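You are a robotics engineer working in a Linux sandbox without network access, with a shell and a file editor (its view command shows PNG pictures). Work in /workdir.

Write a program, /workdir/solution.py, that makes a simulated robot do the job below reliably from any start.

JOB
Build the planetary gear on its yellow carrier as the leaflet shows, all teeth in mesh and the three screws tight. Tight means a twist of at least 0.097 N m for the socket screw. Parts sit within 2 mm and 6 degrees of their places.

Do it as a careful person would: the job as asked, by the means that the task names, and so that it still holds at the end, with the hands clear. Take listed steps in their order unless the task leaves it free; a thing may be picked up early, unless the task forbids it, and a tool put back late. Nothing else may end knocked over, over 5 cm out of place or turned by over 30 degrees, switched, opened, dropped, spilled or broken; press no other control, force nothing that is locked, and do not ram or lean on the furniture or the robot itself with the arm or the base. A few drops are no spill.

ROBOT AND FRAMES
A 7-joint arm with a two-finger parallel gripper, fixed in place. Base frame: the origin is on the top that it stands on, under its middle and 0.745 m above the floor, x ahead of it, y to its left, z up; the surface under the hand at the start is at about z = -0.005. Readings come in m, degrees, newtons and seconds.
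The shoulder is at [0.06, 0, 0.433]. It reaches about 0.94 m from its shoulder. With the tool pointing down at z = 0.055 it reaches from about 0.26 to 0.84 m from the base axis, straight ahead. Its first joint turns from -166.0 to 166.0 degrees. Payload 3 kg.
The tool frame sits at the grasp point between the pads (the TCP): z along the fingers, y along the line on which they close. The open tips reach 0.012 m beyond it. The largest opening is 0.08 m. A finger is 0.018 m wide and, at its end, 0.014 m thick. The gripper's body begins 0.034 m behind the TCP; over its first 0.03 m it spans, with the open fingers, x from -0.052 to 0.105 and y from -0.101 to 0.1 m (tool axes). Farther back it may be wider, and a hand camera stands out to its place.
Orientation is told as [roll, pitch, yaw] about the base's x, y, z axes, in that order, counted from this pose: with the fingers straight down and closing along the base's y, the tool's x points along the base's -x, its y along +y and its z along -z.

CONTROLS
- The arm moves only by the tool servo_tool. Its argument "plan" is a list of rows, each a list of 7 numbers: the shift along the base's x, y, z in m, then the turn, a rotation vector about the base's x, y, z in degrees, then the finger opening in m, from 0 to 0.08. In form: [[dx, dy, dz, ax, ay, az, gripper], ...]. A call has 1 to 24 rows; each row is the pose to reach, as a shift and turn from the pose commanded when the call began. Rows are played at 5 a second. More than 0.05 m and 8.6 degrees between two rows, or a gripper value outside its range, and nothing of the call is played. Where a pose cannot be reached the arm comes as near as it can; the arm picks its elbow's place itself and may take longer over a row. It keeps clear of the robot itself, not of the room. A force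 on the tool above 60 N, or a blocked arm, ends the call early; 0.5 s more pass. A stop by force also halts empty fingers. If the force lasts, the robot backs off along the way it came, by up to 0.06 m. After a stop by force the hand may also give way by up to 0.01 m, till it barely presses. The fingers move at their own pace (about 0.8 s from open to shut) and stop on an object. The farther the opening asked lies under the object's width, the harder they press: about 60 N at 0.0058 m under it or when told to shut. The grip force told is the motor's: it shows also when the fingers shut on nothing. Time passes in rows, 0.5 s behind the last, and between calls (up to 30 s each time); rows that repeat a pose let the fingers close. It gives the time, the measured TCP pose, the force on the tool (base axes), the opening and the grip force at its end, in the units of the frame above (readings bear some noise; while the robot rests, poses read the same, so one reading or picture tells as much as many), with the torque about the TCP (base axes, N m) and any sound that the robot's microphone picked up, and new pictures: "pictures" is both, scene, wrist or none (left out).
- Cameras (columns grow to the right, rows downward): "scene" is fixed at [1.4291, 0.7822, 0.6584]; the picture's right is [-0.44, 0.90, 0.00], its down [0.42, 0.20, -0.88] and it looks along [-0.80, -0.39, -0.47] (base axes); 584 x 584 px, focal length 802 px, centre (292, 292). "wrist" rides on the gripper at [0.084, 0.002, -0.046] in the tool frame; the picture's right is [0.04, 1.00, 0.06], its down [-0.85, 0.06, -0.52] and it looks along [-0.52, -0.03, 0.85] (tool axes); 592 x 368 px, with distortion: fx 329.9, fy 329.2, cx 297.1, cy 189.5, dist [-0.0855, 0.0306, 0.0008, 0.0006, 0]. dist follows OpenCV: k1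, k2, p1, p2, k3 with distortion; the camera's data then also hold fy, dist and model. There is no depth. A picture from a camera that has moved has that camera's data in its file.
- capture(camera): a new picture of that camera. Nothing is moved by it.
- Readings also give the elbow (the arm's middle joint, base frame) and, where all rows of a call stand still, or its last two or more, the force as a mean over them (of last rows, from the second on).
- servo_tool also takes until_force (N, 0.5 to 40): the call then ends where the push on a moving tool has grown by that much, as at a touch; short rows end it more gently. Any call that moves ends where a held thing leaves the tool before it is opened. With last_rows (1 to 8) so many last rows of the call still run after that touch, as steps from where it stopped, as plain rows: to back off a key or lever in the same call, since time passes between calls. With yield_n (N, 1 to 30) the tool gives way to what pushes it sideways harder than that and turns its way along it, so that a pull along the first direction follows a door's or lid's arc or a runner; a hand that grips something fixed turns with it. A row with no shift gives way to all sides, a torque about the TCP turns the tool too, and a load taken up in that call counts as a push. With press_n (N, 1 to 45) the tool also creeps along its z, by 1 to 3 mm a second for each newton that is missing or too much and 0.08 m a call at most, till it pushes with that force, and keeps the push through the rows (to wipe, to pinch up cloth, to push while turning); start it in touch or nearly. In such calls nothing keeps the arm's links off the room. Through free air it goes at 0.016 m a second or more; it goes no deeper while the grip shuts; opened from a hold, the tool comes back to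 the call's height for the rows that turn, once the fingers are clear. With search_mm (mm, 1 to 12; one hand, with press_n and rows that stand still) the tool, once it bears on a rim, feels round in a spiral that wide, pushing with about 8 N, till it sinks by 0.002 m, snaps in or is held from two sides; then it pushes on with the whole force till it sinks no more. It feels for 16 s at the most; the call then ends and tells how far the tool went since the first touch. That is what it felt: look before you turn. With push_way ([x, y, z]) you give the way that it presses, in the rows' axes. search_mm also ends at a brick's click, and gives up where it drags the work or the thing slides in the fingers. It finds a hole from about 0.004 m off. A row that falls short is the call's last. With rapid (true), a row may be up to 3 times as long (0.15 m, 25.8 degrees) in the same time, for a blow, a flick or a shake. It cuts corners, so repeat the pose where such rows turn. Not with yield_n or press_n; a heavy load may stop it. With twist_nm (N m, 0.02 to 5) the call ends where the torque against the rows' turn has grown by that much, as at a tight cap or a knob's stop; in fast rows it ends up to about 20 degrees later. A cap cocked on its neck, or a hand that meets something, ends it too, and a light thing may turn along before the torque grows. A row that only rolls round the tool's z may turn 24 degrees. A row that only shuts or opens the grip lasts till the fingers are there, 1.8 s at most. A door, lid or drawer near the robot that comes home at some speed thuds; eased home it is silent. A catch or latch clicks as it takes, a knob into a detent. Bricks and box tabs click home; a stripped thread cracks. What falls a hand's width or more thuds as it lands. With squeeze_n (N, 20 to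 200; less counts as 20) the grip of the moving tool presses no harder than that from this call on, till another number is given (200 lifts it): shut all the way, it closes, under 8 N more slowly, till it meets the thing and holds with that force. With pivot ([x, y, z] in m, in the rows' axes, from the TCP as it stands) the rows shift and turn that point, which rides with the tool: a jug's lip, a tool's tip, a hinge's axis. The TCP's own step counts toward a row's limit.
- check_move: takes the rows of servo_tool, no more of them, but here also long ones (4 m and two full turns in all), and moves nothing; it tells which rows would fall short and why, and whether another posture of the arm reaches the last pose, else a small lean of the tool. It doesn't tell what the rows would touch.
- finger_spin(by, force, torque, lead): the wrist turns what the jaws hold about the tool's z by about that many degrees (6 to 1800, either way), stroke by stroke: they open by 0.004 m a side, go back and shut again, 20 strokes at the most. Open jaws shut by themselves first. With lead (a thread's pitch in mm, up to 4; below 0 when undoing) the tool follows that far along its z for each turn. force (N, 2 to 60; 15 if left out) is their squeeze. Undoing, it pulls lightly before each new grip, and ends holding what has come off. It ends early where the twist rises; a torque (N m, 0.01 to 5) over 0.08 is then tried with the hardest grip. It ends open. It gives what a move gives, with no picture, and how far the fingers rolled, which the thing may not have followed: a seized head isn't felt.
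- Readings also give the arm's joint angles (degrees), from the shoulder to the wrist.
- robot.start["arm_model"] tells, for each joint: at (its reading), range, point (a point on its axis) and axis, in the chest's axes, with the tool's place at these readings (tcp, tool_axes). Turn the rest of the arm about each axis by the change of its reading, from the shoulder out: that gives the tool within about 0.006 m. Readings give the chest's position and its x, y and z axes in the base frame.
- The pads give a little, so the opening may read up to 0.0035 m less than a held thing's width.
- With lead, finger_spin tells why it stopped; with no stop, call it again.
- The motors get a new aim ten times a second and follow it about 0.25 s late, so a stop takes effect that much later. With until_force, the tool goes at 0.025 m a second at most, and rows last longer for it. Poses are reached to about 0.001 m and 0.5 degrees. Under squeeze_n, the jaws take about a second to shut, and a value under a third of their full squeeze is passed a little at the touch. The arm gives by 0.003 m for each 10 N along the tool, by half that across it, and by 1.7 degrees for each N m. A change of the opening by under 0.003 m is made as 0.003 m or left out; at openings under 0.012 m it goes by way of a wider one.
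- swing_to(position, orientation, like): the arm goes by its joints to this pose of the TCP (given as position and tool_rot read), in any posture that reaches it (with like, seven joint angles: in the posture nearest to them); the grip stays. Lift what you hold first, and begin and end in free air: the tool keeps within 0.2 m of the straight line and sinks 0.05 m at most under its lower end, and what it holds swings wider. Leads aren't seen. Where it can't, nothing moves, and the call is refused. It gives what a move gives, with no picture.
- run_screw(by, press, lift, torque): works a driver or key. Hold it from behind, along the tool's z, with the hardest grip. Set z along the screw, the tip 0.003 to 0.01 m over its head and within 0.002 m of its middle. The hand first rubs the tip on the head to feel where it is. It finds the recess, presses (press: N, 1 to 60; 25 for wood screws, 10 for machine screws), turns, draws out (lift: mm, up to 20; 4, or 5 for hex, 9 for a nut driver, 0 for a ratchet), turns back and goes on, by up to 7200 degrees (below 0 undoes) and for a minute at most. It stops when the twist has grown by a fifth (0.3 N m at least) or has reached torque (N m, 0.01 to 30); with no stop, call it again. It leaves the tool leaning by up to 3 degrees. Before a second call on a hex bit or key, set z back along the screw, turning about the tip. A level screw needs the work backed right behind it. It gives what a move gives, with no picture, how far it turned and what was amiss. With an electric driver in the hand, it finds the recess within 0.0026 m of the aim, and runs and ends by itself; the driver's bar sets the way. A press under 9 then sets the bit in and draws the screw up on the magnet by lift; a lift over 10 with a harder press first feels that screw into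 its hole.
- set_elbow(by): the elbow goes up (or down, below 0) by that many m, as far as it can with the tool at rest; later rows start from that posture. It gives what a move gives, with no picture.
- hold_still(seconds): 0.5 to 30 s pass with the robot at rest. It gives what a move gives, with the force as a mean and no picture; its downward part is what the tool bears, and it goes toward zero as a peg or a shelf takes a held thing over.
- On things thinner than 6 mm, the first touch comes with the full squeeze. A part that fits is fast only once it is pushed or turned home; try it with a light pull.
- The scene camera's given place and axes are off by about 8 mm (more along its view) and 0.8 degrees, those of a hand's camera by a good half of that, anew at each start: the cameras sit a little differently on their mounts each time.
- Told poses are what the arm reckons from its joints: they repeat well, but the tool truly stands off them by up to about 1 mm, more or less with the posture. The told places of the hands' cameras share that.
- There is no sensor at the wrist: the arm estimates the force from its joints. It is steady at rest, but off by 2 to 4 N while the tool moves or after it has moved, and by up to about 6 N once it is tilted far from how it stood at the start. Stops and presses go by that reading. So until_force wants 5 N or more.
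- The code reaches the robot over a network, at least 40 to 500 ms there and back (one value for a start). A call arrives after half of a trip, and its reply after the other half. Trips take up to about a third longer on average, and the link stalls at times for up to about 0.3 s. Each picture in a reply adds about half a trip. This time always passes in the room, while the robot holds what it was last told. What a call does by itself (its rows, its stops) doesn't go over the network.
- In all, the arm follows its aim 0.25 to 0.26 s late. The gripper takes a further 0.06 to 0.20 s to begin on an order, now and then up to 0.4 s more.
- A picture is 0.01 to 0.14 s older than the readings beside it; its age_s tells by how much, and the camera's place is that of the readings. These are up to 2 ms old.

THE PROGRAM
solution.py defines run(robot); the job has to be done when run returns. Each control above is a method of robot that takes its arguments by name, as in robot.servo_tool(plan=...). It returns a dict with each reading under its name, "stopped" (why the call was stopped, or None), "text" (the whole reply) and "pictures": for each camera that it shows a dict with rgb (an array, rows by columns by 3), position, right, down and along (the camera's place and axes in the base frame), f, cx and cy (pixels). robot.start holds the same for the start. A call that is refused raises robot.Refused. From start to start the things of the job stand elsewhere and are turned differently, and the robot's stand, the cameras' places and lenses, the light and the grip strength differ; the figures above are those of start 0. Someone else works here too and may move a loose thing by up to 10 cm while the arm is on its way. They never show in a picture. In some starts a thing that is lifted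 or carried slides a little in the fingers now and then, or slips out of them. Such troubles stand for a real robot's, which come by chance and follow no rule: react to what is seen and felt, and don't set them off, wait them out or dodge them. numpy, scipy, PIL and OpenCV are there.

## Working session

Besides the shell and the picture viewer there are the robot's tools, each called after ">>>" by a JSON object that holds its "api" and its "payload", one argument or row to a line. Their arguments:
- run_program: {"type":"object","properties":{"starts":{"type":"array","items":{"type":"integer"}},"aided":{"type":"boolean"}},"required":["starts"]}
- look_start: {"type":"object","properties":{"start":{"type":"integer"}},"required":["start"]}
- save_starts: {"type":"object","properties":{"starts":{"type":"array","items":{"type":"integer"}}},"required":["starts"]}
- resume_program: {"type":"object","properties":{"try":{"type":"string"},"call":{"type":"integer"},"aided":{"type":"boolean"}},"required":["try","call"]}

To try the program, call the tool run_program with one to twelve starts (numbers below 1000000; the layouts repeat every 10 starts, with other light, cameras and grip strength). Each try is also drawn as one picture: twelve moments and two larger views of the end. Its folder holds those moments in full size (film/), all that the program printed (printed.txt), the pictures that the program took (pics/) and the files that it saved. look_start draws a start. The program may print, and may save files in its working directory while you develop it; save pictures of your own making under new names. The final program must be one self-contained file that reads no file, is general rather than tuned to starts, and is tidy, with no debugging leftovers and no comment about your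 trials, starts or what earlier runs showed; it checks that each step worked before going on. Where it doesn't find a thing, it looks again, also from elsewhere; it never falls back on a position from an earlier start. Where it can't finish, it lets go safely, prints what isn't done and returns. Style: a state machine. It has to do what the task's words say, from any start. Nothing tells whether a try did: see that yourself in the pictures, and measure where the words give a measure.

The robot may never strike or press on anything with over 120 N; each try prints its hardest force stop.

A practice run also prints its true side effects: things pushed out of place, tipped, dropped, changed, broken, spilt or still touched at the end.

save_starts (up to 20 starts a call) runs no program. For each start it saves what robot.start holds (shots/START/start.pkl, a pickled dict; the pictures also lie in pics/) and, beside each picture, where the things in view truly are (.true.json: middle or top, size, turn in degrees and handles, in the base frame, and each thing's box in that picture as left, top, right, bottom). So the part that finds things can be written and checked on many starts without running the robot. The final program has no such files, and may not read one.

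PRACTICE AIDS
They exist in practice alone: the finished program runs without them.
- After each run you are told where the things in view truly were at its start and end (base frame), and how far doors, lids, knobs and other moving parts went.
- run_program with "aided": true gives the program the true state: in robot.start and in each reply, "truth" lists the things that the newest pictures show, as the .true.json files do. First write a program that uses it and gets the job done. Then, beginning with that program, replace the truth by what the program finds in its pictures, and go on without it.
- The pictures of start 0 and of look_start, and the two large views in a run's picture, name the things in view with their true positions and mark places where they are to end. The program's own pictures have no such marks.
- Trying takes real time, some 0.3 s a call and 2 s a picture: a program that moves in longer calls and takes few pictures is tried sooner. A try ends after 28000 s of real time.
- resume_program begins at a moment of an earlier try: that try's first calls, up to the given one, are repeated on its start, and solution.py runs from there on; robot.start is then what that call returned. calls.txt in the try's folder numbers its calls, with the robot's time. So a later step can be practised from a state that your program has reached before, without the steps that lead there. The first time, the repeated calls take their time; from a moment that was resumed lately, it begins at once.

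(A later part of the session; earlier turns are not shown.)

```bash
cd /workdir && cat src/d_carrier.py src/e_parts.py
```

```text
# ---------------------------------------------------------------------------- the carrier

@dataclass
class Carrier:
    centre: np.ndarray  # the middle of its face
    turn: float = 0.0  # the bearing of the first pin
    scale: float = 1.0

    @property
    def bench(self):
        return self.centre[2] - CARRIER_HEIGHT * self.scale

    def holes(self):
        return self.centre + heading(self.turn + 15 + 30 * np.arange(12)) * BOLT_CIRCLE * self.scale

    def pins(self):
        """The feet of the three pins."""
        return self.centre + heading(self.turn + 120 * np.arange(3)) * PIN_CIRCLE * self.scale


def spot_carrier(view):
    """Places where a yellow rim runs round a grey face, as (score, point)."""
    plan = Plan(view, np.array([0.25, 0.0, BENCH_GUESS + CARRIER_HEIGHT]), 0.75, 3 * MM)
    yellow = yellowness(plan.colours)
    face = np.maximum(plan.around(yellow, 53 * MM, 24), plan.around(yellow, 45 * MM, 24))
    scores = [share(plan.around(yellow, BOLT_CIRCLE * scale, 24) - face, 0.35) for scale in (0.93, 1.0, 1.07)]
    return plan.peaks(cv2.GaussianBlur(np.max(scores, axis=0), (0, 0), 1), 0.5, 0.08, 3)


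def find_bolt_circle(view, guess, reach):
    """The carrier as one picture shows it, with the numbers and places of its bolt holes."""
    plan = Plan(view, guess.centre, CARRIER_RADIUS + reach, 0.8 * MM)
    red = plan.colours[..., 0]
    depth = np.min(plan.around(red, 4.6 * MM * guess.scale, 8), axis=0) - cv2.GaussianBlur(red, (0, 0), 1.5)
    yellow = np.median(plan.around(yellowness(plan.colours), 4.6 * MM * guess.scale, 8), axis=0)
    spots = np.array([point for _, point in plan.peaks(depth * (yellow > 0.3), 0.15, 5 * MM, 50)])
    best, support = None, 3
    for first in spots:
        for second in spots[np.abs(apart(spots, first) / (36.2 * MM * guess.scale) - 1) < 0.16]:
            chord = second - first
            centre = first + chord / 2 + np.cross(UP, chord) / (2 * np.tan(np.radians(15)))
            turn = guess.turn + wrap(bearing(first - centre) - 15 - guess.turn, 30)
            carrier = Carrier(centre, turn, apart(first, centre) / BOLT_CIRCLE)
            miss = apart(carrier.holes()[:, None], spots).min(axis=1)
            count = np.clip(1 - (miss / (6 * MM)) ** 2, 0, 1).sum()
            if count > support:
                best, support = carrier, count
    if best is None:
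        return None
    numbers, places = [], []
    for number, hole in enumerate(best.holes()):
        spot = spots[apart(spots, hole).argmin()]
        rim = trace_circle(view, spot, BOLT_HOLE * best.scale, 2 * MM, (1, 0.5, 0), 24)
        if apart(spot, hole) < 5 * MM and len(rim) >= 20:
            place, radius, scatter = fit_circle(rim, spot, BOLT_HOLE)
            if abs(radius - BOLT_HOLE * best.scale) < 0.7 * MM and scatter < 0.25 * MM:
                numbers.append(number)
                places.append(place)
    return (best, np.array(numbers), np.array(places)) if len(numbers) >= 4 else None


def locate_carrier(view, carrier, reach):
    """The carrier's place as the arm reckons it in the posture of this view."""
    found = find_bolt_circle(view, carrier, reach)
    if found is None:
        return None
    rough, numbers, places = found

    def misses(values):
        holes = Carrier(values[:3], values[3], carrier.scale).holes()[numbers]
        off = (view.to_height(places, values[2]) - holes)[:, :2]
        return np.append(off, 0.3 * (values[2] - carrier.centre[2])) / MM

    fit = least_squares(misses, [*rough.centre, rough.turn], loss="soft_l1", f_scale=0.15, x_scale="jac")
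    if np.median(np.abs(fit.fun)) > 0.3 or abs(fit.x[2] - carrier.centre[2]) > 3 * MM:
        return None
    return Carrier(fit.x[:3], fit.x[3], carrier.scale)


def calibrate(views, guess):
    """Solves for the camera's mount and for the carrier from views of the bolt holes."""
    sightings = []
    for view in views:
        found = find_bolt_circle(view, guess, 0.04)
        if found:
            guess = found[0]
            sightings.append((view, found[1], view.pixels(found[2])))
    if len(sightings) < 5:
        raise Trouble("the carrier's bolt holes are not seen")

    def misses(values):
        holes = Carrier(values[:3], *values[3:5]).holes()
        off = [values[5:8] / 0.01, values[8:] / 0.02]
        for view, numbers, pixels in sightings:
            view.remount(values[5:])
            off.append((view.pixels(holes[numbers]) - pixels).ravel())
        return np.concatenate(off)

    start = np.concatenate([guess.centre, [guess.turn, guess.scale], np.zeros(6)])
    fit = least_squares(misses, start, loss="soft_l1", f_scale=0.7, x_scale="jac")
    if np.percentile(np.abs(fit.fun), 95) > 1.8:
        raise Trouble("the views of the carrier do not agree")
    for view in views:
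        view.remount(fit.x[5:])
    choices = [Carrier(fit.x[:3], fit.x[3] + 30 * k, fit.x[4]) for k in range(4)]
    return fit.x[5:], max(choices, key=lambda carrier: pins_seen(views, carrier))


def pins_seen(views, carrier):
    """How clearly dark tapped holes show where this carrier has the tops of its pins."""
    tops = carrier.pins() + UP * PIN_HEIGHT * carrier.scale
    rims = tops + spokes(8)[:, None] * 4.5 * MM * carrier.scale
    return np.mean([share((view.colours(rims) - view.colours(tops))[..., 1], 0.6) for view in views])


def colour_cast(views, carrier):
    """The camera's tint, read off the carrier's grey face."""
    face = carrier.centre + spokes(36) * 55 * MM * carrier.scale
    colours = np.concatenate([view.colours(face) + view.cast for view in views])
    unclipped = colours[colours.max(axis=1) <= np.nanpercentile(colours.max(axis=1), 30)]
    return np.median(unclipped - unclipped.mean(axis=1, keepdims=True), axis=0)


# ---------------------------------------------------------------------------- the loose parts

RED, BLUE, DARK, COOL = (1, 0, 0), (0, 0, 1), (-1, 0, 0), (-1, 0, 1)
LIGHTER, DARKER = (0.5, 0.5, 0.5), (-0.5, -0.5, -0.5)
GREY = (-0.3, 0.22)
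ALL, FAR, NEAR = 0, 1, -1


@dataclass(frozen=True)
class Kind:
    """A kind of part. Lengths are nominal, in mm; depths count down from its top.

    A cue (mix, a, b, enough) says that a mix of colours is stronger on circle a than on circle b
    or, with no mix, that they differ. A circle is a radius, or a radius and a depth.
    An edge (radius, depth, mix, side) is a circle where the mix rises outward.
    """
    name: str
    count: int
    radius: float
    height: float
    foot: float  # how high above the bench it is laid out
    seat: float  # how high above the carrier's face its foot belongs
    entry: float  # the height at which its foot first meets the work
    grip: tuple  # the width between the pads, and how deep the tips go
    warmth: tuple  # the range of red over blue on the first circle of its cues
    cues: tuple
    edges: tuple
    teeth: tuple = (0, 0, 0)  # their number, and the circle on which they show

    @property
    def central(self):
        return self.count == 1


BUTTON = Kind(
    "thrust button", 1, radius=10, height=8, foot=0, seat=-4, entry=0, grip=(20, 5), warmth=GREY,
    cues=((BLUE, 8, 13, 0.5), (BLUE, 3, 19, 0.45)),
    edges=((9.9, 0.7, DARKER, ALL),))
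WASHER = Kind(
    "thrust washer", 3, radius=15, height=4, foot=18, seat=0, entry=36, grip=(30, 4.5), warmth=(0.3, 3),
    cues=((RED, 9, 5.5, 0.3), (RED, 13, 5.5, 0.3), (None, 13, 17, 0.3)),
    edges=((14.7, 0, None, ALL), (6.9, 0, RED, ALL)))
BEARING = Kind(
    "needle bearing", 3, radius=9, height=20, foot=9, seat=4, entry=36, grip=(18, 12), warmth=(0.35, 3),
    cues=((RED, 7.6, 4, 0.7), (None, 7.8, 11, 0.2)),
    edges=((6.6, 0.2, RED, ALL),))
PLANET = Kind(
    "planet gear", 3, radius=21, height=20, foot=9, seat=4, entry=36, grip=(41.5, 11), warmth=GREY,
    cues=((BLUE, 12.5, 7.5, 0.8), (BLUE, 14.5, 23, 0.5)),
    edges=((10.5, 0, LIGHTER, ALL),), teeth=(15, 17.5, 0.5))
SUN = Kind(
    "sun gear", 1, radius=17.5, height=62.5, foot=0, seat=4, entry=24, grip=(16, 20), warmth=GREY,
    cues=((BLUE, 4, 10, 0.4), (COOL, (11, 42.5), (24, 42.5), 0.18), (BLUE, (11, 42.5), (19, 42.5), 0.2)),
    edges=((6.05, 0, None, ALL),), teeth=(12, 13.8, 43))
RING = Kind(
    "ring gear", 1, radius=62.7, height=24, foot=0, seat=0, entry=24, grip=(12, 19), warmth=GREY,
    cues=((COOL, 59, 70, 0.2), (COOL, 59, 45, 0.2), (BLUE, 59, 50, 0.3)),
    edges=((62.1, 0, (0.6, 0, -1), ALL),), teeth=(42, 53.8, 0.5))
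COLLAR = Kind(
    "spacer collar", 3, radius=12, height=8, foot=18, seat=24, entry=36, grip=(24, 7), warmth=GREY,
    cues=((DARK, 9, 18, 0.4), (COOL, 9, 18, 0.25), (COOL, 9, 1.5, 0.2)),
    edges=((12, 0.7, (1, 0, -0.5), FAR), (12, 7.3, (1, 0, -0.5), NEAR)))
KEEPER = Kind(
    "keeper plate", 1, radius=46, height=22, foot=0, seat=32, entry=66.5, grip=(32, 11), warmth=(-3, -0.4),
    cues=((BLUE, 12, 6, 0.5), (COOL, 12, (52, 13), 0.4)),
    edges=((8.6, 0, BLUE, ALL),), teeth=(3, 34, 13.4))
SCREW = Kind(
    "socket screw", 3, radius=5, height=26, foot=3.5, seat=27, entry=40.6, grip=(10, 5.3), warmth=(-0.3, 0.45),
    cues=((DARK, 3, 8, 0.7), (DARK, 3, 16, 0.8), (COOL, 3, 14, 0.15)),
    edges=((5, 0.4, LIGHTER, FAR),))
ORDER = (BUTTON, WASHER, BEARING, PLANET, SUN, RING, COLLAR, KEEPER, SCREW)


@dataclass(eq=False)
class Part:
    kind: Kind
    top: np.ndarray
    unit: float  # the true length of a nominal mm
    turn: float = 0.0  # the bearing of a tooth or arm

    def shape(self):
        kind, top, unit = self.kind, self.top, self.unit
        if kind is SUN:
            return [Post(top, 8 * unit), Post(top - UP * 42.5 * unit, kind.radius * unit)]
        if kind is KEEPER:
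            return [Post(top, 16 * unit), Post(top - UP * 13.4 * unit, kind.radius * unit)]
        return [Post(top, kind.radius * unit, 50 * unit if kind is RING else -1.0)]


def likeness(view, kind, unit, tops):
    """How much each place looks like the top of such a part, from 0 to 1."""
    alive = np.arange(len(tops))

    def ring(circle):
        radius, depth = np.append(circle, 0)[:2]
        return view.colours(tops[alive] + (spokes(12)[:, None] * radius - UP * depth) * unit)

    def mean(values):
        return np.nansum(values, axis=0) / np.maximum(np.isfinite(values).sum(axis=0), 8)

    warmth = -mean(ring(kind.cues[0][1]) @ COOL)
    score = np.clip(1 + np.minimum(warmth - kind.warmth[0], kind.warmth[1] - warmth) / 0.25, 0, 1)
    for mix, first, second, enough in kind.cues:
        alive = np.flatnonzero(score > 0.1)
        score[alive] *= mean(np.clip(mixed(ring(first) - ring(second), mix) / enough, -0.5, 1))
    return score * (score > 0.1)


def search(views, kind, unit, centre, reach):
    """Likely tops of such parts on the level of a point, as (score, point), the best first."""
    total, weight = 0.0, 0.0
    for view in views:
        plan = Plan(view, centre, reach, 1.25 * MM)
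        window = (int(2 * kind.radius * unit / plan.step) + 7,) * 2
        seen = cv2.blur(np.isfinite(plan.colours[..., 0]).astype(np.float32), window)
        spread = cv2.morphologyEx(np.nan_to_num(plan.colours), cv2.MORPH_GRADIENT, np.ones(window))
        busy = (seen > 0.6) & (spread.max(axis=2) > 0.4)
        score = np.zeros(seen.shape, np.float32)
        score[busy] = likeness(view, kind, unit, plan.points[busy])
        sight = view.place - plan.points
        worth = (seen > 0.6) * seen ** 4 * (0.4 * sight[..., 2] / (sight ** 2).sum(axis=-1)) ** 2
        total, weight = total + worth * cv2.dilate(score, np.ones((3, 3))), weight + worth
    return plan.peaks(cv2.GaussianBlur(total / (weight + 0.1), (0, 0), 0.7), 0.2, kind.radius * unit, 12)


def sharpest_top(views, part, reach, height_doubt):
    """The place near the part's at which its round edges have the most contrast."""
    ticks = np.arange(-reach, reach + 0.1 * MM, 0.5 * MM)
    shifts = np.stack(np.meshgrid(ticks, ticks, np.linspace(-2, 2, 11) * height_doubt), axis=-1).reshape(-1, 3)
    score = -0.01 * np.abs(shifts[:, 2] / height_doubt)
    for view in views:
        for radius, depth, mix, side in part.kind.edges:
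            ways = spokes(32)[side * spokes(32) @ (part.top - view.place) >= 0, None]
            rim = part.top + shifts + (ways * radius - UP * depth) * part.unit
            change = mixed(view.colours(rim + ways * 0.7 * MM) - view.colours(rim - ways * 0.7 * MM), mix)
            score = score + np.tanh(np.nan_to_num(change) / 0.5).mean(axis=0)
    return part.top + shifts[score.argmax()]


def measure(views, part, reach, height_doubt):
    """The part where its round edges lie in close views, or None if they are not there."""
    kind, unit, top = part.kind, part.unit, sharpest_top(views, part, reach, height_doubt)
    for slack in (1.5 * MM, 1.1 * MM):
        traces = []
        for view in views:
            for radius, depth, mix, side in kind.edges:
                centre = top - UP * depth * unit
                points = trace_circle(view, centre, radius * unit, slack, mix, 72)
                away = np.cos(np.radians(bearing(points - centre) - bearing(points - view.place)))
                traces.append((view, points[side * away >= 0], radius, depth))
        radii = sorted({radius for radius, *_ in kind.edges})

        def misses(values):
            return [(apart(view.to_height(points, values[2] - depth * unit), values)
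                     - radius * unit - values[3 + radii.index(radius)]) / MM for view, points, radius, depth in traces]

        def all_misses(values):
            return np.concatenate([*misses(values), values[3:] / MM, [0.3 * (values[2] - part.top[2]) / height_doubt]])

        fit = least_squares(all_misses, np.append(top, np.zeros(len(radii))), loss="cauchy", f_scale=0.2, x_scale=MM)
        top = fit.x[:3]
    hits = np.reshape([(np.abs(miss) < 0.35).sum() for miss in misses(fit.x)], (len(views), -1)).sum(axis=1)
    support = hits.min() / sum(72 if side == ALL else 36 for *_, side in kind.edges)
    NOTE("measure", kind.name, top, "moved", (top - part.top) / MM, "bias", fit.x[3:] / MM, "support", round(support, 2))
    if support < 0.4 or np.abs(fit.x[3:]).max() > 0.8 * MM:
        return None
    turn, clarity = (arm_bearing if kind is KEEPER else tooth_bearing)(views, kind, unit, top)
    NOTE("   turn", turn, clarity)
    return replace(part, top=top, turn=turn) if clarity > 0.3 else None


def arm_bearing(views, kind, unit, top):
    """The bearing of one of the keeper's screw holes, and how clearly the three show, from 0 to 1."""
    _, radius, depth = kind.teeth
    angles = np.arange(0, 120, 0.2)
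    holes = top - UP * depth * unit + heading(angles + [[0], [120], [240]]) * radius * unit
    inner, outer = (holes + spokes(16)[:, None, None] * size * unit for size in (2.9, 4.5))
    contrast = np.concatenate([(view.colours(outer) - view.colours(inner))[..., 2] for view in views])
    score = ndimage.gaussian_filter1d(np.nan_to_num(contrast).mean(axis=(0, 1)), 3, mode="wrap")
    return angles[score.argmax()], min(score.max() / 0.5, 1)


def tooth_bearing(views, kind, unit, top):
    """The bearing of one tooth, and how clearly the teeth show, from 0 to 1."""
    count, radius, depth = kind.teeth
    if not count:
        return 0.0, 1.0
    angles = np.arange(0, 360, 0.5)
    circles = top - UP * depth * unit + heading(angles) * (radius + np.linspace(-1, 1, 5))[:, None, None] * unit
    wave, power = 0, 1e-9
    for view in views:
        shade = view.colours(circles).mean(axis=0) @ (COOL if kind is KEEPER else BLUE)
        seen = np.isfinite(shade)
        shade = np.nan_to_num(shade)
        trend, cover = ndimage.uniform_filter1d([shade, seen], len(angles) // count, mode="wrap")
        ripple = (shade - trend) * (cover > 0.999)
        wave, power = wave + ripple @ np.exp(1j * count * np.radians(angles)), power + np.abs(ripple).sum()
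    return np.angle(wave, deg=True) / count, abs(wave) / power
```

```bash
cd /workdir && cat src/e_tleaf.py src/f_arm.py src/g_bench.py
```

```text
# ---------------------------------------------------------------------------- what stands in the way

def find_leaflet(views, carrier):
    """The leaflet's stand: a light sheet that leans back from an edge on the bench.

    A guess is the middle of that edge (x, y), its bearing and the sheet's size.
    """
    # Places on the outline, the way into the sheet there, and whether an edge belongs there.
    outline = np.array([(u, 0, 0, 1, 1) for u in np.linspace(-0.47, 0.47, 11)]
                       + [(side / 2, v, -side, 0, 1) for side in (-1, 1) for v in (0.08, 0.2, 0.35, 0.5)]
                       + [(side * u, 0, 0, 1, -1) for side in (-1, 1) for u in (0.53, 0.56, 0.6)])

    def axes_of(guesses):
        back, slope = heading(guesses[:, 2] + 90), np.radians(LEAFLET_SLOPE)
        return np.stack([heading(guesses[:, 2]), back * np.cos(slope) + UP * np.sin(slope)], axis=1)

    def fitness(guesses, margin):
        feet = np.insert(guesses[:, :2], 2, carrier.bench, axis=1)[:, None]
        rim = outline[:, :2] * LEAFLET_SIZE[:2] * guesses[:, 3, None, None]
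        inside, outside = (feet + (rim + outline[:, 2:4] * way) @ axes_of(guesses) for way in (margin, -margin))
        total, count = 0, 0.2
        for view in views:
            sheet, beside = view.colours(inside), view.colours(outside)
            light = np.clip((sheet - beside)[..., 2] / 0.45, 0, 1) * (np.ptp(sheet, axis=-1) < 0.3)
            total, count = total + np.nan_to_num(light), count + np.isfinite(light)
        return total / count @ outline[:, 4] / (outline[:, 4] > 0).sum()

    ticks = np.arange(-0.5, 0.5, 0.02)
    guesses = np.array([(*(carrier.centre[:2] + (x, y)), np.degrees(np.arctan2(y, x)) + turn, size)
                        for x in ticks for y in ticks if 0.1 < np.hypot(x, y) < 0.5
                        for turn in range(-150, -29, 5) for size in (0.95, 1.1)])
    steps = np.array(np.meshgrid(*[(0, -1, 1)] * 4)).reshape(4, -1).T * (0.5, 0.5, 200, 2.5)
    for margin in np.array([14, 11, 9, 7, 6, 5, 4, 4]) * MM:
        score = fitness(guesses, margin)
        best = guesses[np.argsort(-score)[:8]]
        slid = [(*(best[0, :2] + heading(best[0, 2])[:2] * shift), best[0, 2], size)
                for shift in np.arange(-0.08, 0.08, 0.004) for size in np.arange(0.8, 1.3, 0.02)]
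        guesses = np.vstack([*(best[:, None] + steps * margin), slid])
    if score.max() < 0.4:
        return None
    across, upward = axes_of(best)[0]
    axes = np.column_stack([across, upward, np.cross(upward, across)])
    half = LEAFLET_SIZE * best[0, 3] / 2
    return Box(np.append(best[0, :2], carrier.bench) + axes @ (half * (0, 1, 1)), half + 4 * MM, axes)


def find_key(views, carrier, screws):
    """The shape of the key, which stands with its red handle at one end of the row of screws."""
    unit = carrier.scale * MM
    middle = np.append(np.mean(screws, axis=0)[:2], carrier.bench)
    row = bearing(np.linalg.svd(screws[:, :2] - middle[:2])[2][0])
    axes = np.column_stack([heading(row), heading(row + 90), UP])

    def redness(handle):
        bar = handle + np.linspace(-0.7, 0.7, 9)[:, None] * axes[:, 1] * KEY_HANDLE[1] * unit
        return np.nanmedian([view.colours(bar) @ (1, -1, 0) for view in views] + [np.zeros(9)])

    handle = max((middle + axes @ (side * KEY_OFFSET, 0, KEY_HEIGHT) * unit for side in (1, -1)), key=redness)
    return [Post(handle, 10 * unit), Box(handle, np.array(KEY_HANDLE) * unit + 3 * MM, axes)]


# ---------------------------------------------------------------------------- the arm

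class Arm:
    """Moves the tool through absolute poses and keeps track of the pose that is commanded."""

    def __init__(self, robot):
        self.robot = robot
        self.reading = robot.start
        joints = robot.start["joint angles"]
        self.pose = np.array([0, 0, 0, joints[0] + joints[2] - joints[4] - joints[6], 0, 0])
        self.pose = self.measured
        self.opening = min(robot.start["opening"], WIDE_OPEN)

    @property
    def measured(self):
        roll, pitch, yaw = self.reading["tool_rot"]
        return np.array([*self.reading["position"], self.pose[3] + wrap(yaw - self.pose[3]), pitch, roll])

    @property
    def force(self):
        return np.array(self.reading.get("mean force", self.reading["contact_force"]))

    @property
    def width(self):
        return self.reading["opening"]

    def play(self, poses, openings=None, **options):
        """Plays one row for each pose; tells why the call was stopped, if it was."""
        poses = np.array(poses)
        openings = np.full(len(poses), self.opening) if openings is None else np.array(openings)
        turns = (attitude(poses) * attitude(self.pose).inv()).as_rotvec(degrees=True)
        rows = np.column_stack([poses[:, :3] - self.pose[:3], turns, openings])
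        self.reading = self.robot.servo_tool(plan=rows.tolist(), **options)
        stopped = self.reading["stopped"]
        way = np.vstack([self.pose, poses])
        self.pose, self.opening = poses[-1], openings[-1]
        if stopped and "row's line" in stopped:
            way = np.linspace(way[:-1], way[1:], 50, axis=1).reshape(-1, 6)
            off = way - self.measured
            off[:, 3:] = wrap(off[:, 3:]) * MM
            self.pose = way[np.linalg.norm(off, axis=1).argmin()]
        elif stopped or "press_n" in options:
            self.pose = way[np.linalg.norm(way[:, :3] - self.reading["position"], axis=1).argmin()]
            self.pose = self.measured
        return stopped

    def follow(self, way, speed=0.2, **options):
        """Goes through poses, starting and ending gently; tells why it was stopped, if it was."""
        way = np.vstack([self.pose, way])
        turns = np.degrees((attitude(way[1:]) * attitude(way[:-1]).inv()).magnitude())
        lengths = np.linalg.norm(np.diff(way[:, :3], axis=0), axis=1)
        clock = np.append(0, np.cumsum(np.maximum(lengths / (0.2 * speed), turns / 8.2) + 1e-6))
        count = int(np.ceil(clock[-1] + 0.9))
        pace = np.ones(count)
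        pace[[0, -1]] = 0.55
        ticks = np.cumsum(pace) / pace.sum() * clock[-1]
        rows = np.column_stack([np.interp(ticks, clock, column) for column in way.T])
        for part in np.array_split(np.vstack([rows, rows[-1]]), count // 24 + 1):
            stopped = self.play(part, **options)
            if stopped:
                return stopped
        return None

    def go(self, way, speed=0.2):
        """A move through free air."""
        stopped = self.follow(way, speed)
        if stopped:
            raise Trouble(f"a move was stopped ({stopped})")
        off = self.measured - self.pose
        if np.linalg.norm(off[:3]) > 6 * MM:
            self.pose = self.measured
            raise Trouble("a move fell short")

    def feel(self, goal, force=7):
        """A slow move that ends at a touch; tells whether there was one."""
        stopped = self.follow([goal], 0.024, until_force=force)
        if stopped and "was asked" not in stopped:
            raise Trouble(f"a move was stopped ({stopped})")
        return bool(stopped)

    def jaws(self, opening, **options):
        self.play([self.pose] * 3, [opening] * 3, **options)

    def reaches(self, way):
        """Asks the robot whether it could go through these poses."""
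        way = np.array(way)
        way = way[np.unique(np.linspace(0, len(way) - 1, 24).round().astype(int))]
        turns = (attitude(way) * attitude(self.pose).inv()).as_rotvec(degrees=True)
        rows = np.column_stack([way[:, :3] - self.pose[:3], turns, np.full(len(way), self.opening)])
        return not self.robot.check_move(plan=rows.tolist()).get("would fall short")

    def swing(self, goal, joints):
        """Goes by the joints into the posture nearest to these angles."""
        turn = [goal[5], goal[4], wrap(goal[3])]
        self.reading = self.robot.swing_to(position=goal[:3].tolist(), orientation=turn, like=joints.tolist())
        self.pose = goal
        if self.reading["stopped"]:
            self.pose = self.measured
            raise Trouble("a swing was stopped")


# ---------------------------------------------------------------------------- the work place

@dataclass(frozen=True)
class Hold:
    """How the hand stands to an upright part that it grips."""
    pitch: float
    twist: float  # the tool's yaw less the bearing of a tooth

    def poses(self, part, floor=-np.inf):
        """The poses that hold the part so, one for each tooth, with the tips above a floor."""
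        count = part.kind.teeth[0] or 60
        poses = poses_at(part.top, part.turn + self.twist + np.arange(count) * 360 / count, [self.pitch])
        lean = np.radians(self.pitch)
        tips = max(part.top[2] - part.kind.grip[1] * part.unit, floor)
        poses[:, 2] = tips + TIP * np.cos(lean) + PAD_HALF * abs(np.sin(lean))
        by_corner = self.pitch > 15
        poses[:, :3] += heading(poses[:, 3]) * (TIP * np.sin(lean) - PAD_HALF * np.cos(lean) * by_corner)
        if part.kind is RING:
            poses[:, :3] += heading(poses[:, 3] - self.twist) * (RING.radius - RING.grip[0] / 2) * part.unit
        return poses


class Bench:
    """What is known of the work place, and the ways to move and to look in it."""

    def __init__(self, robot):
        self.robot = robot
        self.arm = Arm(robot)
        self.body = Body(robot.start)
        self.mount = np.zeros(6)
        self.cast = np.zeros(3, dtype=np.float32)
        self.carrier = None
        self.leaflet = None
        self.key = []
        self.loose = []
        self.mistaken = []  # parts that were not there at a close look
        self.fitted = []  # (kind, number of its pin)
        self.load = None  # the outline of the part in the hand, in tool axes

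    @property
    def unit(self):
        return self.carrier.scale * MM

    def seat(self, kind, number):
        """The part as it is to sit. Teeth mesh if every planet points a tooth away from the sun."""
        foot = self.carrier.centre if kind.central else self.carrier.pins()[number]
        turn = self.carrier.turn + 120 * number + (180 / RING.teeth[0] if kind is RING else 0)
        return Part(kind, foot + UP * (kind.seat + kind.height) * self.unit, self.unit, turn)

    def wanted(self, kind):
        return [number for number in range(kind.count) if (kind, number) not in self.fitted]

    def tall_things(self):
        return self.key + [self.leaflet] * bool(self.leaflet)

    def obstacles(self, without=None):
        things = ROBOT_BODY + self.tall_things()
        if self.carrier:
            centre, scale = self.carrier.centre, self.carrier.scale
            things += [Post(np.append(centre[:2], self.carrier.bench), 2.0), Post(centre, CARRIER_RADIUS * scale)]
            things += [Post(pin + UP * PIN_HEIGHT * scale, PIN_RADIUS * scale) for pin in self.carrier.pins()]
            parts = [self.seat(*place) for place in self.fitted] + self.loose
            things += [post for part in parts if part is not without for post in part.shape()]
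        return things

    def strain(self, poses):
        return self.body.strain(poses, self.tall_things())

    def gaps(self, poses):
        return self.body.clearance(poses, self.arm.width, self.obstacles(), self.load)

    def easiest(self, poses, cost, margin=0.012):
        """The pose with the least cost and strain among those that are free, or None."""
        cost = cost + self.strain(poses) + np.abs(poses[:, 3] - self.arm.pose[3]) / 300
        cost[self.gaps(poses) < margin] = np.inf
        return poses[cost.argmin()] if np.isfinite(cost.min()) else None

    def travel(self, goal):
        """Goes to a pose on the lowest way that keeps clear of everything."""
        start = self.arm.pose
        lowest = min(start[2], goal[2])
        if self.carrier and apart(start, goal) > 0.06:
            hang = TIP if self.load is None else max(TIP, -(self.load @ tool_axes(start)[2]).min())
            lowest = max(lowest, self.carrier.bench + TALLEST_PART + hang + 0.01)
        for height in np.arange(lowest, max(start[2], goal[2], SURVEY_HEIGHT) + 0.08, 0.02):
            way = arc(start, goal, height)
            gaps = self.gaps(way)
            needs = [gaps[end] + 0.15 * apart(way, way[end]) - 1.5 * MM for end in (0, -1)]
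            if np.all(gaps >= np.minimum(np.minimum(*needs), 0.02)) and self.arm.reaches(way):
                self.arm.go(way, 0.22 if self.load is None else 0.16)
                return
        NOTE("swing", start, goal)
        over = [shifted(pose, UP * max(0, SURVEY_HEIGHT + 0.06 - pose[2])) for pose in (start, goal)]
        for way in (line(start, over[0]), line(goal, over[1])):
            gaps = self.gaps(way)
            if gaps.min() < min(gaps[0], 0.01) - 1.5 * MM:
                raise Trouble("no free way is found")
        self.arm.go([over[0]])
        self.arm.swing(over[1], self.body.solve(over[1][None])[0][0])
        self.arm.go([goal])

    def snap(self):
        """A picture from the hand, without the fingers and the leaflet."""
        view = View(self.robot.capture(camera="wrist")["pictures"]["wrist"])
        self.correct(view)
        pose = self.arm.measured
        for side in (1, -1):
            view.blank(finger_points(self.arm.width, side, 1.5) @ tool_axes(pose).T + pose[:3])
        return view

    def correct(self, view):
        view.remount(self.mount)
        view.cast = self.cast
        if self.leaflet:
            view.blank(self.leaflet.lattice())
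            view.blank(ROBOT_BODY[0].lattice())

    def look_down_at(self, spot, distance, lowest=-np.inf):
        """A picture of a spot from as steeply above as the arm allows, or None."""
        poses = self.body.aimed_at(spot, distance, poses_at(spot, range(0, 360, 15), range(0, 61, 10)))
        slant = np.degrees(np.arccos(-(tool_axes(poses) @ self.body.lens_axes[:, 2])[:, 2]))
        pose = self.easiest(poses, (slant / 20) ** 2 + np.where(poses[:, 2] < lowest, np.inf, 0), 0.025)
        if pose is None:
            return None
        self.travel(pose)
        return self.snap()

    def overview(self, turn, distance):
        """Pictures from high up, of the carrier and all round it."""
        centre = self.carrier.centre
        spots = centre + heading(bearing(centre[:2] - SHOULDER) + turn + 60 * np.arange(6)) * distance
        views = [self.look_down_at(spot, 0.42, SURVEY_HEIGHT) for spot in spots]
        return [view for view in views if view]

    def take_stock(self, views, feet=()):
        """Finds the parts that are still to be fitted; tells whether all are there."""
        self.loose, carrier, unit = [], self.carrier, self.unit
        for kind in (RING, KEEPER, PLANET, BUTTON, COLLAR, SCREW, WASHER, BEARING, SUN):
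            count, found = len(self.wanted(kind)), []
            for foot in {kind.foot, *feet} if count else ():
                level = np.append(carrier.centre[:2], carrier.bench + foot * MM + kind.height * unit)
                found += search(views, kind, unit, level, 0.55)
            for score, top in sorted(found, key=lambda peak: -peak[0]):
                others = self.loose + [part for part in self.mistaken if part.kind is kind and score < 0.6]
                taken = [Post(carrier.centre, CARRIER_RADIUS * carrier.scale), *self.key]
                taken += [Post(part.top, part.kind.radius * unit) for part in others]
                ground = np.append(top[:2], carrier.bench)
                if count and all(thing.distance(ground) > 0.3 * kind.radius * unit for thing in taken):
                    NOTE("stock", kind.name, top, round(score, 2))
                    self.loose.append(Part(kind, top, unit))
                    count -= 1
        return len(self.loose) == sum(len(self.wanted(kind)) for kind in ORDER)

    def look_at_carrier(self, pose):
        """Finds the carrier anew, with the hand turned as in that pose; gives the picture."""
        sides = [(0.115, 0, 0.17), (0.115, 20, 0.17), (0.115, -20, 0.17), (0.09, 0, 0.2), (0.16, 0, 0.27)]
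        for out, side, height in sides:
            lean = np.arctan2(out, height) - np.radians(pose[4])
            lens = self.carrier.centre + np.hypot(out, height) * (UP * np.cos(lean) - heading(pose[3]) * np.sin(lean))
            lens = lens + heading(pose[3] + 90) * side * 4 * MM
            stand = self.easiest(self.body.with_lens_at(lens, pose[None]), 0)
            if stand is None:
                continue
            self.travel(stand)
            view = self.snap()
            carrier = locate_carrier(view, self.carrier, 0.02)
            NOTE("carrier", out, side, carrier and ((carrier.centre - self.carrier.centre) / MM, carrier.turn - self.carrier.turn))
            if carrier:
                self.carrier = replace(carrier, centre=np.append(carrier.centre[:2], self.carrier.centre[2]))
                return view
        raise Trouble("the carrier is not where it was")
```

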